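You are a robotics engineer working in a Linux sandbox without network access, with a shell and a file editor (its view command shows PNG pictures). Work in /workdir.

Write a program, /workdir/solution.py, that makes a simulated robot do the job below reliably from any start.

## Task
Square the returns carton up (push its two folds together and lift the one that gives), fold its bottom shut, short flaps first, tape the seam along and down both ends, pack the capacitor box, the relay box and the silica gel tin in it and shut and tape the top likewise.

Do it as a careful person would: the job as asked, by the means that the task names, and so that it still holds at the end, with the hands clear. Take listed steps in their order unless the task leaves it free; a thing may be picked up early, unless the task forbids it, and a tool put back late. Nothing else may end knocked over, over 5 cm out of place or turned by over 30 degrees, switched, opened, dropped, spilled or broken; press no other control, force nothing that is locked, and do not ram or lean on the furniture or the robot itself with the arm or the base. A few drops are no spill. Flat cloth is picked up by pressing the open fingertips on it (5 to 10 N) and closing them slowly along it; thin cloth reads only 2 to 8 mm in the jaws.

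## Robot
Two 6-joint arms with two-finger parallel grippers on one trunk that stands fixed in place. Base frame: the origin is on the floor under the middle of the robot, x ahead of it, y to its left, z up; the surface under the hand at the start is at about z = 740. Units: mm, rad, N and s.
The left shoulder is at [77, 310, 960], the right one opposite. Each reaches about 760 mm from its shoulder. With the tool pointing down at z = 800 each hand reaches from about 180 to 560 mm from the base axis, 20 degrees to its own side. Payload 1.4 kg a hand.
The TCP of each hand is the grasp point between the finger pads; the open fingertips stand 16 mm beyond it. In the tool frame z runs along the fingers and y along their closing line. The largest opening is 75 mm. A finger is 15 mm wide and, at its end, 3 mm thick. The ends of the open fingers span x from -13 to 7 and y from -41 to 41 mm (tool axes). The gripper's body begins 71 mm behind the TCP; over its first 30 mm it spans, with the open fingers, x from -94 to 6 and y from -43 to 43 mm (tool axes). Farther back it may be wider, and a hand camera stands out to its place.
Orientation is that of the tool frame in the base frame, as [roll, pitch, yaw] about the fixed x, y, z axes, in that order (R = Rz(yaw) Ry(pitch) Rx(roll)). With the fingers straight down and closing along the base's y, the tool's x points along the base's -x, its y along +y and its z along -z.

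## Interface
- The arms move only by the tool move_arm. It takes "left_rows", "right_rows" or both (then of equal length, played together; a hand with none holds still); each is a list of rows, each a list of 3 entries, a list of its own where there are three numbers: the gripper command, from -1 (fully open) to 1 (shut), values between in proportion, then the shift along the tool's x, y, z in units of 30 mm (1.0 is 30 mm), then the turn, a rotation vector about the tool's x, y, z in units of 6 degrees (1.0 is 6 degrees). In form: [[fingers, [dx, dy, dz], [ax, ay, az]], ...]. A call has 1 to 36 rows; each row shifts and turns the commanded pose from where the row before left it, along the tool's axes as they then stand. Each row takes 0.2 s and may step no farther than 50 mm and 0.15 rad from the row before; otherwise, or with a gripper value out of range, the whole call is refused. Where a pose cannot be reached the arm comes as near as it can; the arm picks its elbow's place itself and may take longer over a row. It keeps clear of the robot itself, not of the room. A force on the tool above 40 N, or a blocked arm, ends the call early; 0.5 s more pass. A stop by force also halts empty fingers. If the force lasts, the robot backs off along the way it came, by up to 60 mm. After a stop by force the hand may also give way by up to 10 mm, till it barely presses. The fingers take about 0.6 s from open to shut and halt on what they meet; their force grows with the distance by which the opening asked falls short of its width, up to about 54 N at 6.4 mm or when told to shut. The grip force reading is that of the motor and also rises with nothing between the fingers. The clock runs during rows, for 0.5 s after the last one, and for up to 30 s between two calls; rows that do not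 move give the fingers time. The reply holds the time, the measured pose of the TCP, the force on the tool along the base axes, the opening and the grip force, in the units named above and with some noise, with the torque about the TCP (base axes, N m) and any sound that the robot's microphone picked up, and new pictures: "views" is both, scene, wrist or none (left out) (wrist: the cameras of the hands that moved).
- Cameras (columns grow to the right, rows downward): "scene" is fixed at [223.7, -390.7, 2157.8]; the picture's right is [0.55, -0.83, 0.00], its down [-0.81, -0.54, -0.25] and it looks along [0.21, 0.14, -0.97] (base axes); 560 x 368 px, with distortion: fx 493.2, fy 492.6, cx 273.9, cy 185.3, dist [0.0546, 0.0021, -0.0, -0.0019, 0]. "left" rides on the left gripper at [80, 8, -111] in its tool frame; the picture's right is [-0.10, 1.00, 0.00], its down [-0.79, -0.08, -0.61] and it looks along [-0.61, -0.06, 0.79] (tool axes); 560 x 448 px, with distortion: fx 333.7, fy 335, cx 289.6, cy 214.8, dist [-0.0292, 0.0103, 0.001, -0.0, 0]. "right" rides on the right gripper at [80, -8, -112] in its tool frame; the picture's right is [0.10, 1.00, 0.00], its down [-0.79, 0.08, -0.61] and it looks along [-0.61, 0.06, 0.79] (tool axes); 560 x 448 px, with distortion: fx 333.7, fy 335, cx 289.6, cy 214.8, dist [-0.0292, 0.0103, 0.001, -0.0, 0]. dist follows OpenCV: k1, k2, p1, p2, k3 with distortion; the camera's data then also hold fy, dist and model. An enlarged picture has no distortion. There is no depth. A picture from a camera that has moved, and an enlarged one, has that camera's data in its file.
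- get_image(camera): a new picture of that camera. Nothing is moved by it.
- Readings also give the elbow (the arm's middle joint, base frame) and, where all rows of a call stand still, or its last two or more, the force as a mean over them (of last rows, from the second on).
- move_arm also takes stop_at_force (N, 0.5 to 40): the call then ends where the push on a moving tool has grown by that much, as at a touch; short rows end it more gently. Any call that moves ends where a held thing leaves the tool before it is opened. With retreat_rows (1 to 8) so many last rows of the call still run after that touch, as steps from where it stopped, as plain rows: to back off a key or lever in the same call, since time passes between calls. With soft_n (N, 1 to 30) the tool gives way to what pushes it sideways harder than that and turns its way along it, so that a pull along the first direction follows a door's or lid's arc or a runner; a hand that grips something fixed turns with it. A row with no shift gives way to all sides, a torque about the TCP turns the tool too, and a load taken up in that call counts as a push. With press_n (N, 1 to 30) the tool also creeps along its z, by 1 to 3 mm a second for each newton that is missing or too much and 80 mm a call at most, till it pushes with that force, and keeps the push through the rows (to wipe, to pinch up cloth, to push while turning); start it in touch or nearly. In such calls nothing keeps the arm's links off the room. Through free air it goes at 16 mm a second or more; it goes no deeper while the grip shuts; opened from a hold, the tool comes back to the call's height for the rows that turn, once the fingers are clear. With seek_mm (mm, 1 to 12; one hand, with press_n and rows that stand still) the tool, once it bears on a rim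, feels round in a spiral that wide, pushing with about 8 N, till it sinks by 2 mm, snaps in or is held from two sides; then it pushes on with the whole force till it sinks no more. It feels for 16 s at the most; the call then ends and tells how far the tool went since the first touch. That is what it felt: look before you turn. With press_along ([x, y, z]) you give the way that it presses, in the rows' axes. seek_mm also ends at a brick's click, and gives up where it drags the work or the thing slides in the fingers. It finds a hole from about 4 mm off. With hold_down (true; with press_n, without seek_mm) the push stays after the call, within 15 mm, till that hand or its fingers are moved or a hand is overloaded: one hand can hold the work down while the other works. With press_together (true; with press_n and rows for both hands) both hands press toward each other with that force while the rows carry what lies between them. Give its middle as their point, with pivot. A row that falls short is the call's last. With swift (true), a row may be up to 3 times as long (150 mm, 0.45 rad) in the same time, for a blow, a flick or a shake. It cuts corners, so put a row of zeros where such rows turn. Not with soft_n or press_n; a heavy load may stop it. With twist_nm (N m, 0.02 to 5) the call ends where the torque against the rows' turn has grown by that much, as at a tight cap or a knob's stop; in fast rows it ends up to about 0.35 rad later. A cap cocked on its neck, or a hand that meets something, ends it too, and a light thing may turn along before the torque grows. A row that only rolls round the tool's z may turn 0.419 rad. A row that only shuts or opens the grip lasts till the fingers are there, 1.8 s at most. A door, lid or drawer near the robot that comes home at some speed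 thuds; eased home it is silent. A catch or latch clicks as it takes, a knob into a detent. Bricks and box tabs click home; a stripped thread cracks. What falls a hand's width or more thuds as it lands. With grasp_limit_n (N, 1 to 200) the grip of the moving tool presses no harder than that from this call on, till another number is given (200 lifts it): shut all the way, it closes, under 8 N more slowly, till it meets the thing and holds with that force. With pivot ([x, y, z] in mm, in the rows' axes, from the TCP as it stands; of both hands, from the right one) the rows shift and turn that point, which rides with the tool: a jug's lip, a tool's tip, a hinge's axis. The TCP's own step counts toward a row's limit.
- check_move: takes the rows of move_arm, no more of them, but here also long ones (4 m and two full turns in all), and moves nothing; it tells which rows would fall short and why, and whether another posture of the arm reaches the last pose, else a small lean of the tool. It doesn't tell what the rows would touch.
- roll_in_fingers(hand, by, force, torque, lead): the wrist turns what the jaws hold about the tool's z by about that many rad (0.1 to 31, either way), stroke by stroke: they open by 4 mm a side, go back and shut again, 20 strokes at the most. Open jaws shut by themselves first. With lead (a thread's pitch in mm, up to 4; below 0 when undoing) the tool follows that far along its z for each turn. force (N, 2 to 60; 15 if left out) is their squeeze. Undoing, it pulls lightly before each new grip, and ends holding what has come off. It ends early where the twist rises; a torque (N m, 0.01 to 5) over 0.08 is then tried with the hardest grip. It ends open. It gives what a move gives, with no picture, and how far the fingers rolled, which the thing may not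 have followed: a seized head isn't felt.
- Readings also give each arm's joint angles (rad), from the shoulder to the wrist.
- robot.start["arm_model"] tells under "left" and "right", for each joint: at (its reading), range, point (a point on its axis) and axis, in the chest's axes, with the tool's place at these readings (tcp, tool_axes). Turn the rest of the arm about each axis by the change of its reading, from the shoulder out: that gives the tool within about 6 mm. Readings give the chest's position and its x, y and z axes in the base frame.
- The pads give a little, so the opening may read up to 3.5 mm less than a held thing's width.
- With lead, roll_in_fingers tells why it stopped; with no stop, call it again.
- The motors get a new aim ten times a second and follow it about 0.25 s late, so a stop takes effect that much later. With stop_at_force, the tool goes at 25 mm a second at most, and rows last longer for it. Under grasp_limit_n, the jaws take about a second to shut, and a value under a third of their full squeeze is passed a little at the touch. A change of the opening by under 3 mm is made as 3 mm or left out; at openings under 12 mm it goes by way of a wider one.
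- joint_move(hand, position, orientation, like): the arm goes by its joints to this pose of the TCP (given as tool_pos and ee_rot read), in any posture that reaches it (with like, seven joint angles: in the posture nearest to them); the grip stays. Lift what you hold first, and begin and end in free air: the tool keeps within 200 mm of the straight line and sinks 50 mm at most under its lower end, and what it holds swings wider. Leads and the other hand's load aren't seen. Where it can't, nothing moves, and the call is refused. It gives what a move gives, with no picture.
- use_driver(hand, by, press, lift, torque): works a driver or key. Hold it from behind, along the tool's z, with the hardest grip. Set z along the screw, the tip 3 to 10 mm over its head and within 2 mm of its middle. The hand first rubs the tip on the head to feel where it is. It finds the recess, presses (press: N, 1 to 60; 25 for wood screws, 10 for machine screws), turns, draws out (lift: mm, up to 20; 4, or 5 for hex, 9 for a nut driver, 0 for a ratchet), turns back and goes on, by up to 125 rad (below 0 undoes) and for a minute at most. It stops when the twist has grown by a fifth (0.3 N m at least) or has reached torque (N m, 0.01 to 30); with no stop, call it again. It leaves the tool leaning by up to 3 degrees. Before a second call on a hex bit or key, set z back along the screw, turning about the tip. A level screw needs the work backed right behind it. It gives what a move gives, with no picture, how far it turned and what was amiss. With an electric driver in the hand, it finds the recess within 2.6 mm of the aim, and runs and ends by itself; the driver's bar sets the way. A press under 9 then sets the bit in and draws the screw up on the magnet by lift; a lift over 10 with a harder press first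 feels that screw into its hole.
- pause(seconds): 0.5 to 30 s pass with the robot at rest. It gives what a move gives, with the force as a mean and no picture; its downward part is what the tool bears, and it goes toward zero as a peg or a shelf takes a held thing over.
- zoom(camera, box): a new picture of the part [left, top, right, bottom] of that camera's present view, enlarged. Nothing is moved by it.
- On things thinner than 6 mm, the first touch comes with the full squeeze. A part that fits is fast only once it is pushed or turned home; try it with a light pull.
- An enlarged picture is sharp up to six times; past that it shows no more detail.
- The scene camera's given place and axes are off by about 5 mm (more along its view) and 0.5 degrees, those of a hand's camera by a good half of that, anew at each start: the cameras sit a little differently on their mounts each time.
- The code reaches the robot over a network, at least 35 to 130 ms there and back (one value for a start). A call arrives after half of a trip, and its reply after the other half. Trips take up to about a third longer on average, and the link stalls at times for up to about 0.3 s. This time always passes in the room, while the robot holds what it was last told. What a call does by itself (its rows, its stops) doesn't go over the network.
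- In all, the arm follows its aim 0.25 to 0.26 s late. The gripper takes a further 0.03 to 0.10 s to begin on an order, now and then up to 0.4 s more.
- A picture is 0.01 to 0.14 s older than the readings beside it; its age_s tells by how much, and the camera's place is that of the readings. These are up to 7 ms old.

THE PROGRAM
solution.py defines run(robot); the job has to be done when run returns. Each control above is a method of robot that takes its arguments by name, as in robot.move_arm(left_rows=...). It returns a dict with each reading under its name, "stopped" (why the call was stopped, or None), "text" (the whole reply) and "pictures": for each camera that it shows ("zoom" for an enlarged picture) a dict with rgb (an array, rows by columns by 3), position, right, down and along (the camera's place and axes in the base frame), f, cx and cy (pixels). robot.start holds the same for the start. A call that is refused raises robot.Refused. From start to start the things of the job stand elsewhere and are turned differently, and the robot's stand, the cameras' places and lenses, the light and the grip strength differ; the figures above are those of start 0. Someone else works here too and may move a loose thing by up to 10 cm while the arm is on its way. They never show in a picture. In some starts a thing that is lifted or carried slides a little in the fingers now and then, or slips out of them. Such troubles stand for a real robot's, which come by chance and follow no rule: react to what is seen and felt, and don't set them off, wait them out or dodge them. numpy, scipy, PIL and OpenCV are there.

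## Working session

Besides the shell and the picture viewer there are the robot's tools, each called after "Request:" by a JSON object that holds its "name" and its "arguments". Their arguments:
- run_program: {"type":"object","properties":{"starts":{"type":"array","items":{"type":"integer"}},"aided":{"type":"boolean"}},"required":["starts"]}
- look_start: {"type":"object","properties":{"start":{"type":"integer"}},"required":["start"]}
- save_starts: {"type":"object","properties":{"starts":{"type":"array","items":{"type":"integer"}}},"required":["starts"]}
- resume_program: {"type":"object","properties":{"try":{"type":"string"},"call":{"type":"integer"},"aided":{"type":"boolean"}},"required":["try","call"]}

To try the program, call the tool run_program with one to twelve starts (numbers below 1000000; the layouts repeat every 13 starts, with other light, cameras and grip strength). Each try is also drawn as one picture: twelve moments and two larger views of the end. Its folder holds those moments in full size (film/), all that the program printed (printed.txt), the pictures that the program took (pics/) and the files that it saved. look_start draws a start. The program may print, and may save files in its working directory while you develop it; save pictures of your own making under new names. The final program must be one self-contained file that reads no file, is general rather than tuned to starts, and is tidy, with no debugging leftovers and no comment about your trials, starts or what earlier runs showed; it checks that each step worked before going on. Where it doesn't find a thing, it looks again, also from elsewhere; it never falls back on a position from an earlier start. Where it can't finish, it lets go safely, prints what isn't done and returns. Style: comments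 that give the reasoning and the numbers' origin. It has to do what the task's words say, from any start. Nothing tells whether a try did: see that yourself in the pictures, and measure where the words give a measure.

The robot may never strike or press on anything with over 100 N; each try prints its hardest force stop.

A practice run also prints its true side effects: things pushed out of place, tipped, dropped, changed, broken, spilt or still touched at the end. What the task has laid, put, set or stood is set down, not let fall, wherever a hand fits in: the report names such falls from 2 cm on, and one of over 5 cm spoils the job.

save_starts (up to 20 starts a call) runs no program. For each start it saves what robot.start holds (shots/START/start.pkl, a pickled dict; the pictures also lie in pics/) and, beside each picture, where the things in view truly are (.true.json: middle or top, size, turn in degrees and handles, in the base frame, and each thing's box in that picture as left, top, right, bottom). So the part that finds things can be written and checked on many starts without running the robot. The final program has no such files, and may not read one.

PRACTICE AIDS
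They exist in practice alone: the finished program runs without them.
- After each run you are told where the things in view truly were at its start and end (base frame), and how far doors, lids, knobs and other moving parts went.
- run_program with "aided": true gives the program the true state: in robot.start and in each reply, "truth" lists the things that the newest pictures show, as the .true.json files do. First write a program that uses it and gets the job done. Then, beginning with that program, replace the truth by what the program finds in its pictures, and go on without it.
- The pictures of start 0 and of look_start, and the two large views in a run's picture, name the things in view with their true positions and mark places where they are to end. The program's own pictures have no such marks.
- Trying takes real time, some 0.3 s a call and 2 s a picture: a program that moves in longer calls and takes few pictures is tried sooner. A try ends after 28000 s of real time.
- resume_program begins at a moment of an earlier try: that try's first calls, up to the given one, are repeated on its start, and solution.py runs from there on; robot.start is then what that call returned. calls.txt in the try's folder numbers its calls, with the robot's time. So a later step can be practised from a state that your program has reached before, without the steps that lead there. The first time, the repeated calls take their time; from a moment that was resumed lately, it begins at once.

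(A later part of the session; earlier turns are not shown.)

```bash
cd /workdir; wc -l src/*.py dev/*.py; cat src/a_geometry.py
```

```text
   174 src/a_geometry.py
   188 src/b_motion.py
   170 src/c_things.py
   277 src/d_pictures.py
   142 src/e_eyes.py
   330 src/f_job.py
     6 dev/ck.py
    68 dev/dbg.py
    68 dev/geo.py
    50 dev/gn.py
    91 dev/har.py
    61 dev/kin.py
    11 dev/lay.py
   219 dev/lib.py
    50 dev/mock.py
    17 dev/mont.py
    45 dev/sq.py
    62 dev/st.py
    77 dev/steps.py
    18 dev/stiff.py
    21 dev/tp.py
    15 dev/trace.py
    68 dev/up.py
  2228 total
import itertools
import re

import cv2
import numpy as np
from scipy.optimize import least_squares, minimize
from scipy.spatial.transform import Rotation

# ----------------------------------------------------------------------------- geometry
# Lengths are in mm, forces in N. Joint angles are in rad, all other angles in degrees.
X, Y, Z = np.eye(3)
DEG = np.pi / 180
HANDS = ("left", "right")
SIDE = {"left": 1, "right": -1}
OTHER = {"left": "right", "right": "left"}
TABLE_Z = 740.0


def vec(*a):
    return np.array(a, float)


def unit(v):
    return v / np.linalg.norm(v)


def turn(axis, rad):
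    """Rotation matrices about a unit axis, for one angle or an array of them."""
    k = np.array([[0, -axis[2], axis[1]], [axis[2], 0, -axis[0]], [-axis[1], axis[0], 0]])
    a = np.asarray(rad, float)[..., None, None]
    return np.eye(3) + np.sin(a) * k + (1 - np.cos(a)) * (k @ k)


def rotvec(R):
    return Rotation.from_matrix(R).as_rotvec()


def wrap(degrees, period=360):
    return (degrees + period / 2) % period - period / 2


def stack(poses):
    """Poses (position, orientation) as one array of positions and one of orientations."""
    return [np.array(part) for part in zip(*poses)]


def down(heading=0.0, lean=0.0, side=0.0, roll=0.0):
    """Tool orientation. From straight down, the fingertips lean ahead along the heading and
    then to its left (side); roll turns the hand about its fingers."""
    straight = np.diag([-1.0, 1.0, -1.0])
    return turn(Z, heading * DEG) @ turn(X, side * DEG) @ turn(Y, -lean * DEG) @ straight @ turn(Z, roll * DEG)


# ----------------------------------------------------------------------------- the arms
# Link lengths and joint ranges are those of robot.start["arm_model"], written as a base
# yaw, three pitch joints, a wrist yaw and a wrist roll.
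UPPER, FORE, WRIST = 264.0, vec(245, 0, 60), 74.0
FLANGE_TO_TCP = vec(44, 0, 166.3)
TOOL_AHEAD = np.array([[0, 0, 1], [0, 1, 0], [-1, 0, 0]], float)
LOW = vec(-2.58, -1.536, 0.035, -1.536, -1.536, -2.059)
HIGH = vec(2.58, 2.059, 3.054, 1.536, 1.536, 2.059)
# Joint stiffness in N m/rad, from the lag of the tool behind its command under known pushes.
STIFFNESS = vec(280, 350, 350, 30, 11.5, 9)
FINGERTIP = vec(-3, 0, 16)


def shoulder(hand):
    return vec(60, 300 * SIDE[hand], 960)


def forward(hand, q):
    """Joint angles (..., 6) -> TCP, tool axes, a point on each joint's axis, those axes."""
    R1 = turn(Z, q[..., 0])
    p2 = shoulder(hand) + R1 @ vec(20, 0, 0)
    R2 = R1 @ turn(Y, q[..., 1])
    p3 = p2 + R2 @ (UPPER * Z)
    R3 = R2 @ turn(Y, q[..., 2] - np.pi / 2)
    p4 = p3 + R3 @ FORE
    R4 = R3 @ turn(Y, q[..., 3])
    p5 = p4 + R4 @ (WRIST * X)
    R5 = R4 @ turn(Z, q[..., 4])
    R = R5 @ turn(X, q[..., 5]) @ TOOL_AHEAD
    points = [shoulder(hand), p2, p3, p4, p5, p5]
    return p5 + R @ FLANGE_TO_TCP, R, points, [Z, R1 @ Y, R1 @ Y, R1 @ Y, R4 @ Z, R5 @ X]


def inverse(hand, p, R):
    """Poses -> joint angles (elbow up) and the margin: rad left to the nearest joint stop,
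    or the spare reach in units of 200 mm. Below 0 the pose is out of reach."""
    w = p - R @ FLANGE_TO_TCP - shoulder(hand)
    base = np.arctan2(w[..., 1], w[..., 0])
    M = turn(Z, -base) @ R @ TOOL_AHEAD.T
    pitch = np.arctan2(-M[..., 2, 0], M[..., 0, 0])
    yaw = np.arcsin(np.clip(M[..., 1, 0], -1, 1))
    roll = np.arctan2(-M[..., 1, 2], M[..., 1, 1])
    x = np.hypot(w[..., 0], w[..., 1]) - WRIST * np.cos(pitch) - 20
    z = w[..., 2] + WRIST * np.sin(pitch)
    reach, fore = np.hypot(x, z), np.linalg.norm(FORE)
    bend = np.arccos(np.clip((reach ** 2 - UPPER ** 2 - fore ** 2) / (2 * UPPER * fore), -1, 1))
    lift = np.arctan2(x, z) - np.arctan2(fore * np.sin(bend), UPPER + fore * np.cos(bend))
    elbow = bend + np.arctan2(FORE[2], FORE[0])
    q = np.stack([base, lift, elbow, wrap(pitch - lift - elbow + np.pi / 2, 2 * np.pi), yaw, roll], -1)
    return q, np.minimum(np.minimum(q - LOW, HIGH - q).min(-1), (UPPER + fore - 8 - reach) / 200)


def place(hand, R, point, where, force=None, weights=()):
    """The command that brings a point of the tool to a place. It lies so far beyond that the
    soft joints push with `force` there and bear the weights ((tool point, N), ...)."""
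    p = where - R @ point
    loads = [(p + R @ at, newtons * Z) for at, newtons in weights] + ([] if force is None else [(where, force)])
    if not loads:
        return p, R
    q = inverse(hand, p, R)[0]
    points, axes = forward(hand, q)[2:]
    torque = sum((np.cross(axes, (at - np.array(points)) / 1000) @ f for at, f in loads))
    return forward(hand, q + torque / STIFFNESS)[:2]


def tip(hand, R, where, force=None):
    return place(hand, R, FINGERTIP, where, force)


# ----------------------------------------------------------------------------- clearances
# The hand as balls (x, y, z, radius in the tool frame), from its given spans and from how
# its fingers and camera look in the pictures. The first four of a finger are its tip.
FINGER_BALLS = vec([-7, 1.5, 12, 4], [2, 1.5, 12, 4], [-14, 3, -6, 6], [0, 3, -6, 6], [-26, 5, -28, 8],
                   [-3, 7, -28, 9], [-50, 9, -50, 10], [-25, 10, -52, 13], [-5, 11, -52, 13], [-80, 10, -62, 12])
BODY_BALLS = vec(*[[x, y, -78, 14] for x in (-80, -44, -8) for y in (-32, 0, 32)],
                 *[[-44, 0, z, 31] for z in (-105, -135, -165)],
                 [-80, 0, -100, 18], [15, 0, -120, 9], [45, 0, -120, 9])
FINGERTIP_BALLS = [0, 1, 2, 3, 10, 11, 12, 13]
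# (from joint, to joint, share of the way, radius) along wrist, forearm and upper arm
LINK_BALLS = ([(4, 3, t, 37) for t in (0.5, 1)] + [(3, 2, t, 38) for t in (0.2, 0.4, 0.6, 0.8)]
              + [(3, 2, 1, 48)] + [(2, 1, t, 44) for t in (0.3, 0.6, 0.9)])


def hand_balls(hand, grip):
    finger = FINGER_BALLS + vec(0, 18.75 * (1 - grip), 0, 0)
    return np.vstack([finger, finger * vec(1, -1, 1, 1), BODY_BALLS, [84, 8 * SIDE[hand], -117, 22]])


def arm_balls(hand, q, tool_balls):
    """Centres (..., n, 3) and radii of the balls that stand for an arm with its hand."""
    p, R, joints, axes = forward(hand, q)
    tool = p[..., None, :] + tool_balls[:, :3] @ np.swapaxes(R, -1, -2)
    links = [joints[a] + (joints[b] - joints[a]) * t for a, b, t, _ in LINK_BALLS]
    motor = [joints[4] + axes[4] * out for out in (35, 62)]  # the wrist's yaw motor stands out by 90 mm
    radii = np.r_[tool_balls[:, 3], [r for *_, r in LINK_BALLS], 33, 33]
    return np.concatenate([tool, np.stack(links + motor, -2)], -2), radii


def box(centre, size, R=np.eye(3)):
    return np.array(centre, float), np.array(size, float) / 2, R


def box_gaps(balls, boxes):
    """For each ball, its distance from the nearest box (below 0: how deep it is inside)."""
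    centres, radii = balls
    gaps = np.full(centres.shape[:-1], 1e3)
    for centre, half, R in boxes:
        d = np.abs((centres - centre) @ R) - half
        gaps = np.minimum(gaps, np.linalg.norm(np.maximum(d, 0), axis=-1) + np.minimum(d.max(-1), 0))
    return gaps - radii


def ball_gap(a, b):
    d = np.linalg.norm(a[0][..., :, None, :] - b[0][..., None, :, :], axis=-1)
    return (d - a[1][:, None] - b[1]).min((-1, -2))


# The table; the robot's crossbar, as far out as check_move refuses the hand's camera; its mast;
# and the next table to the left, on which a heat sealer stands with its arm raised.
FIXED = [box((500, 0, TABLE_Z - 100), (3000, 3000, 200)), box((48, 0, 755), (236, 860, 210)),
         box((-35, 0, 1300), (70, 70, 900)), box((720, 990, TABLE_Z), (1000, 1000, 500))]
```

```bash
cd /workdir; cat src/b_motion.py src/c_things.py
```

```text
# ----------------------------------------------------------------------------- motion
class Trouble(Exception):
    """A step did not work out."""


class Arms:
    """Moves the two arms, and keeps track of the commanded poses that rows start from."""

    def __init__(self, robot):
        self.robot = robot
        self.reading = robot.start
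        self.command = {h: self.pose(h) for h in HANDS}
        self.grip = {h: float(np.clip(1 - self.width(h) / 37.5, -1, 1)) for h in HANDS}
        self.load = {h: np.zeros((0, 4)) for h in HANDS}  # balls of what a hand carries
        self.sounds = []
        self.random = np.random.default_rng(0)

    def pose(self, hand):
        R = Rotation.from_euler("xyz", self.reading[hand + "_ee_rot"]).as_matrix()
        return vec(*self.reading[hand + "_tool_pos"]), R

    def point(self, hand, point=FINGERTIP):
        p, R = self.pose(hand)
        return p + R @ point

    def force(self, hand):
        return vec(*self.reading[hand + "_wrist_force"])

    def width(self, hand):
        return self.reading[hand + "_grip_width"]

    def joints(self, hand):
        return inverse(hand, *self.command[hand])[0]

    def balls(self, hand, q=None, grip=None):
        tool = np.vstack([hand_balls(hand, self.grip[hand] if grip is None else grip), self.load[hand]])
        return arm_balls(hand, self.joints(hand) if q is None else q, tool)

    def play(self, paths, settle=1, **options):
        """Runs paths (hand: one pose a row) together. Returns whether they ran to their end."""
        count = max(len(path) for path in paths.values()) + settle
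        paths = {h: list(path) + [path[-1]] * (count - len(path)) for h, path in paths.items()}
        for first in range(0, count, 36):
            rows = {}
            for hand, path in paths.items():
                rows[hand + "_rows"] = []
                for p, R in path[first:first + 36]:
                    p0, R0 = self.command[hand]
                    rows[hand + "_rows"].append([self.grip[hand], (R0.T @ (p - p0) / 30).tolist(),
                                                 (rotvec(R0.T @ R) / (6 * DEG)).tolist()])
                    self.command[hand] = p, R
            self.reading = self.robot.move_arm(**rows, **options)
            self.sounds += re.findall("rip|snap|thud", str(self.reading.get("heard")))
            if self.reading["stopped"] or "out of reach" in self.reading["text"]:
                for hand in paths:
                    self.command[hand] = self.pose(hand)
                return False
        return True

    def move(self, *stations, step=20.0, swing=0.1, settle=1, **options):
        """Straight lines through stations ({hand: pose}); the hands reach each one together.
        step (mm) and swing (rad) are the most that a row of 0.2 s covers."""
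        paths = {h: [self.command[h]] for h in stations[0]}
        for station in stations:
            legs = {h: (p - paths[h][-1][0], rotvec(paths[h][-1][1].T @ R)) for h, (p, R) in station.items()}
            n = int(max(max(np.linalg.norm(d) / step, np.linalg.norm(w) / swing) for d, w in legs.values())) + 1
            for hand, (d, w) in legs.items():
                p, R = paths[hand][-1]
                paths[hand] += [(p + d * i / n, R @ Rotation.from_rotvec(w * i / n).as_matrix())
                                for i in range(1, n + 1)]
        return self.play({h: path[1:] for h, path in paths.items()}, settle, **options)

    def wait(self, seconds):
        self.reading = self.robot.pause(seconds=seconds)

    def shifted(self, hand, by):
        p, R = self.command[hand]
        return p + by, R

    def fingers(self, grips, rows=3, **options):
        self.grip.update(grips)
        self.play({h: [self.command[h]] for h in grips}, rows - 1, **options)

    def land(self, hand, drop=50, force=6):
        """Lowers a hand until it meets something, and gives its fingertips' height as it is read."""
        self.move({hand: self.shifted(hand, -drop * Z)}, step=2.5, stop_at_force=force)
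        return self.point(hand)[2]

    def room(self, hand, p, R, boxes, grip=None, other=None):
        """How comfortable poses are, in mm: the least of the clearance (the fingertips, which
        are to touch things, aside) and the reach margin, with 0.01 rad counted as 1 mm."""
        q, spare = inverse(hand, p, R)
        room, within = 100 * spare, spare > 0
        if within.any():
            balls = self.balls(hand, q[within], grip)
            gaps = np.delete(box_gaps(balls, boxes + FIXED), FINGERTIP_BALLS, -1).min(-1)
            room[within] = np.minimum(room[within], gaps if other is None else np.minimum(gaps, ball_gap(balls, other) - 10))
        return room

    def least_room(self, hand, poses, boxes, grip=None, other=None):
        return self.room(hand, *stack(poses), boxes, grip, other).min()

    def easiest(self, hand, options, poses, boxes, grip=None, enough=10.0):
        """The first of the options whose poses leave enough room, or else the one that leaves most."""
        return max(options, key=lambda option: min(enough, self.least_room(hand, poses(option), boxes, grip)))

    def route(self, hand, goal, boxes, margin):
        """Joint angles of a way to `goal` that keeps clear of the boxes and the other arm:
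        direct if it can be, else by a two-tree random search, then shortened."""
        start, other = self.joints(hand), self.balls(OTHER[hand])

        def clearance(q):
            balls = self.balls(hand, q)
            return np.minimum(box_gaps(balls, boxes + FIXED).min(-1), ball_gap(balls, other) - 10)

        ends = [(forward(hand, q)[0], clearance(q) - 2) for q in (start, goal)]

        def free(a, b):
            q = np.linspace(a, b, 2 + int(np.abs(b - a).max() / 0.035))
            p = forward(hand, q)[0]
            # Near its ends the way may be as tight as those ends are.
            need = np.min([c + 0.2 * np.linalg.norm(p - e, axis=1) for e, c in ends], 0)
            return bool((clearance(q) >= np.minimum(need, margin)).all())

        trees = [[(start, None)], [(goal, None)]]
        way = [start, goal] if free(start, goal) else None
        for trial in range(1500):
            if way:
                break
            tree, far = trees[trial % 2], trees[1 - trial % 2]
            middle = start + (goal - start) * self.random.random()
            aim = np.clip(middle + self.random.normal(size=6) * vec(0.3, 0.4, 0.5, 0.6, 0.5, 0.5) * (1 + trial / 500),
                          LOW + 0.1, HIGH - vec(0.1, 0.1, 0.5, 0.1, 0.2, 0.1))
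            aim[2], aim[4] = max(aim[2], 0.45), max(aim[4], -1.33)
            near = min(tree, key=lambda node: np.abs(node[0] - aim).sum())
            aim = near[0] + (aim - near[0]) * min(1.0, self.random.uniform(0.1, 0.7) / np.abs(aim - near[0]).max())
            if not free(near[0], aim):
                continue
            tree.append((aim, near))
            meet = min(far, key=lambda node: np.abs(node[0] - aim).sum())
            if free(aim, meet[0]):
                halves = []
                for node in (tree[-1], meet):
                    halves.append([])
                    while node:
                        halves[-1].append(node[0])
                        node = node[1]
                way = (halves[0][::-1] + halves[1])[::-1 if trial % 2 else 1]
        if not way:
            raise Trouble("no clear way for the %s arm" % hand)
        for _ in range(30 if len(way) > 2 else 0):
            i, j = sorted(self.random.choice(len(way) - 1, 2, replace=False))
            a = way[i] + (way[i + 1] - way[i]) * self.random.random()
            b = way[j] + (way[j + 1] - way[j]) * self.random.random()
            if free(a, b):
                way = way[:i + 1] + [a, b] + way[j + 1:]
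        return way

    def travel(self, goals, boxes, grips=None, margin=22.0, step=42.0):
        """Takes hands through free air to their goal poses, one after the other, or together
        where their ways allow it. The grips change before the hands set off."""
        start, ways = dict(self.command), {}
        wait = 2 * any(self.grip[hand] != grip for hand, grip in (grips or {}).items())
        self.grip.update(grips or {})
        # A hand whose goal is still taken up by the other arm goes second.
        for hand in sorted(goals, key=lambda h: -ball_gap(self.balls(h, inverse(h, *goals[h])[0]), self.balls(OTHER[h]))):
            p, R = goals[hand]
            q, spare = inverse(hand, p, R)
            if spare < 0:
                raise Trouble("a pose is out of the %s arm's reach" % hand)
            way = self.route(hand, q, boxes, margin)
            fine = np.vstack([np.linspace(a, b, 2 + int(np.abs(b - a).max() / 0.004)) for a, b in zip(way, way[1:])])
            ps, Rs = forward(hand, fine)[:2]
            length = np.maximum(np.linalg.norm(np.diff(ps, axis=0), axis=1) / step,
                                np.linalg.norm(rotvec(np.swapaxes(Rs[:-1], 1, 2) @ Rs[1:]), axis=1) / 0.125)
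            length = np.r_[0, np.cumsum(length)]
            marks = np.linspace(0, length[-1], 2 + int(length[-1]))[1:]
            ways[hand] = np.vstack([fine[[0] * wait], fine[np.searchsorted(length, marks[:-1])], q])
            self.command[hand] = p, R
        self.command = start
        count = max(len(q) for q in ways.values())
        both = [self.balls(h, q[np.minimum(np.arange(count), len(q) - 1)]) for h, q in ways.items()]
        together = len(both) == 2 and ball_gap(*both).min() > 40
        for group in [list(ways)] if together else [[h] for h in ways]:
            if not self.play({h: list(zip(*forward(h, ways[h])[:2])) for h in group}):
                raise Trouble("an arm was stopped on its way")


# ----------------------------------------------------------------------------- the things
NEAR, RIGHT, FAR, LEFT = range(4)  # the carton's sides, as seen from the robot at a yaw of 0
OPEN, SHUT = (0, 0, 0, 0), (90, 90, 90, 90)
CIRCLE = turn(Z, np.arange(32) * np.pi / 16) @ X


def frame_of(y, z):
    return np.c_[np.cross(y, z), y, z]


def corners(centre, half, R):
    return centre + (np.array(list(itertools.product((-1, 1), repeat=3))) * half) @ R.T


class Carton:
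    """The carton, resting on the table with the middle of its walls over (x, y). Its creases
    are 240 and 170 mm apart, its walls 100 mm high, its flaps 85 mm long, its board 4 mm thick.
    At a yaw of 0 its long walls run from left to right (u). pitch: 0 lying with the end to be
    worked on toward the robot, 90 with that end up. skew: the angle between its walls, 2 when
    flat. flaps, under: how far the flaps of that end and of the other one are folded in."""

    def __init__(self, x, y, yaw, pitch=90.0, skew=90.0, flaps=OPEN, under=OPEN):
        self.state = dict(x=x, y=y, yaw=yaw, pitch=pitch, skew=skew, flaps=flaps, under=under)
        self.__dict__.update(self.state)
        self.u = turn(Z, yaw * DEG) @ -Y
        self.v = np.cross(Z, self.u)
        self.frame = np.c_[self.u, self.v, Z]
        self.axes = turn(self.u, -pitch * DEG) @ np.c_[self.u, Z, -self.v]
        long, short = 120 * self.u, 85 * self.axes @ vec(np.cos(skew * DEG), np.sin(skew * DEG), 0)
        self.creases = np.array([-long - short, long - short, long + short, short - long])
        self.middle = vec(x, y, 0)
        self.middle[2] = TABLE_Z - self.outline()[..., 2].min()

    def but(self, **changes):
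        return Carton(**{**self.state, **changes})

    def moved(self, **by):
        return self.but(**{name: self.state[name] + change for name, change in by.items()})

    def at(self, u, v, height):
        return vec(self.x, self.y, TABLE_Z + height) + u * self.u + v * self.v

    def flap(self, side, angle=None, end=1):
        """The middle of a flap's hinge, half of that hinge as a vector, the direction from the
        hinge to the flap's free edge, and the normal in which the flap moves as it folds in."""
        a, b = self.creases[side], self.creases[(side + 1) % 4]
        angle = ((self.flaps if end > 0 else self.under)[side] if angle is None else angle) * DEG
        up, inward = end * self.axes[:, 2], np.cross(self.axes[:, 2], unit(b - a))
        # The short flaps hinge one thickness lower, so as to lie under the long ones.
        hinge = self.middle + (a + b) / 2 + (47 if side % 2 else 51) * up - 2 * inward
        return (hinge, (b - a) / 2, np.cos(angle) * up + np.sin(angle) * inward,
                np.cos(angle) * inward - np.sin(angle) * up)

    def boxes(self, without=None):
        """Walls and flaps as boxes; `without` leaves out that side's flap of the working end."""
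        boxes = []
        for side in range(4):
            for end in (1, -1):
                hinge, half, out, normal = self.flap(side, end=end)
                size = (2 * np.linalg.norm(half), 4, 85)
                if (side, end) != (without, 1):
                    boxes.append(box(hinge + 42.5 * out, size, frame_of(normal, out)))
            hinge, _, up, inward = self.flap(side, 0)
            boxes.append(box(hinge - up * ((hinge - self.middle) @ up), (size[0] + 8, 4, 100), frame_of(inward, up)))
        return boxes

    def outline(self):
        return np.array([corners(*b) for b in self.boxes()])

    def rim(self):
        """Points all over its walls and flaps, some 30 mm apart."""
        flaps = [self.flap(side, end=end) for side in range(4) for end in (1, -1)]
        along = np.linspace(-1, 1, 8)[:, None]
        return np.vstack([hinge + along * half + reach * out for hinge, half, out, _ in flaps for reach in (-25, 0, 30, 60, 85)])

    def top(self):
        """The height of the long flaps' outer faces above the table, once they are shut."""
        return self.middle[2] - TABLE_Z + 53

    def pinch(self, side, along, slant, flip=1, back=0.0, askew=0.0):
        """The pose of jaws that hold a flap 64 mm from its hinge and `along` from its middle.
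        The fingers point at the hinge, turned by `slant` within the flap's plane and by `askew`
        out of it; `back` draws them off the flap."""
        hinge, half, out, _ = self.flap(side)
        aim, normal = self.flap(side, self.flaps[side] + askew)[2:]
        z = -aim * np.cos(slant * DEG) + unit(half) * np.sin(slant * DEG)
        return hinge + 64 * out + along * unit(half) - back * z, frame_of(flip * normal, z)

    def bent(self, side, angle):
        return self.but(flaps=tuple(angle if i == side else a for i, a in enumerate(self.flaps)))


class Good:
    """One of the things to be packed, by the middle of its top face and its yaw."""
    SIZES = {"capacitor box": vec(110, 54, 42), "relay box": vec(100, 48, 36), "silica gel tin": vec(52, 52, 47)}

    def __init__(self, name, top, yaw):
        self.name, self.top, self.yaw, self.size = name, top, yaw, self.SIZES[name]
        self.round = self.size[0] == self.size[1]

    def moved(self, x=0.0, y=0.0, yaw=0.0):
        return Good(self.name, self.top + vec(x, y, 0), self.yaw + yaw)

    def boxes(self):
        return [box(self.top - Z * self.size[2] / 2, self.size, turn(Z, self.yaw * DEG))]

    def rim(self):
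        """Points round the top face, from its middle, and their outward normals, side by side."""
        if self.round:
            return 25.6 * CIRCLE, CIRCLE
        axes, along = turn(Z, self.yaw * DEG), np.linspace(-0.85, 0.85, 8)[:, None]
        sides = [(X, Y), (Y, -X), (-X, -Y), (-Y, X)]
        points = np.vstack([(normal + along * way) * self.size / 2 for normal, way in sides])
        return points @ axes.T, np.repeat([normal for normal, _ in sides], 8, 0) @ axes.T


class Gun:
    """The tape gun. In its own frame x runs from the handle to the head and z is up as it lies
    on its side; the sizes were measured in the pictures."""
    HUB, HANDLE, ROLLER = vec(33, 11, 27), vec(-90, -17, 0), vec(139, -49, 0)
    BALLS = vec([-138, -17, 0, 20], [-100, -17, 0, 20], [33, 11, 0, 58], [105, -30, 0, 28], [139, -49, 0, 26])

    def __init__(self, x, y, yaw):
        self.x, self.y, self.yaw = x, y, yaw
        self.centre, self.axes = vec(x, y, TABLE_Z + 29), turn(Z, yaw * DEG)

    def moved(self, x=0.0, y=0.0, yaw=0.0):
        return Gun(self.x + x, self.y + y, self.yaw + yaw)

    def boxes(self):
        parts = ((33, 11, 0), (108, 108, 58)), ((120, -35, 0), (65, 55, 58)), (self.HANDLE, (130, 21, 29))
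        return [box(self.centre + self.axes @ middle, size, self.axes) for middle, size in parts]

    def outline(self):
        """Its red parts: the hub of the roll and the handle."""
        return [self.centre + (self.HUB + 36 * CIRCLE) @ self.axes.T, corners(*self.boxes()[2])]

    def pose(self, grasp, up=0.0):
        return self.centre + self.axes @ grasp.at + up * Z, self.axes @ grasp.axes


class Grasp:
    """The hand on the gun's handle, in the gun's frame. The fingers are tilted toward the head;
    facing is 1 with the hand's camera toward the head, and -1 the other way round."""

    def __init__(self, tilt, facing):
        self.at, self.axes = vec(-62, -17, -2), frame_of(-facing * Y, turn(Y, -tilt * DEG) @ -Z)

    def in_tool(self, points):
        return (points - self.at) @ self.axes

    def balls(self):
        return np.c_[self.in_tool(Gun.BALLS[:, :3]), Gun.BALLS[:, 3]]


class HeldGun:
    """The gun in the hand: where its frame stands, for fitting it to a picture."""

    def __init__(self, centre, axes):
        self.centre, self.axes = centre, axes

    def moved(self, along=0.0, aside=0.0, swing=0.0):
        return HeldGun(self.centre + self.axes @ vec(along, 0, aside), self.axes @ turn(Y, swing * DEG))

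    def outline(self):
        """The roll of tape, 108 mm across and 50 wide, and the handle."""
        roll = np.vstack([Gun.HUB * vec(1, 1, 0) + 54 * CIRCLE + side * Z for side in (-25, 25)])
        return [self.centre + part @ self.axes.T for part in (roll, corners(*box(Gun.HANDLE, (130, 21, 29))))]
```

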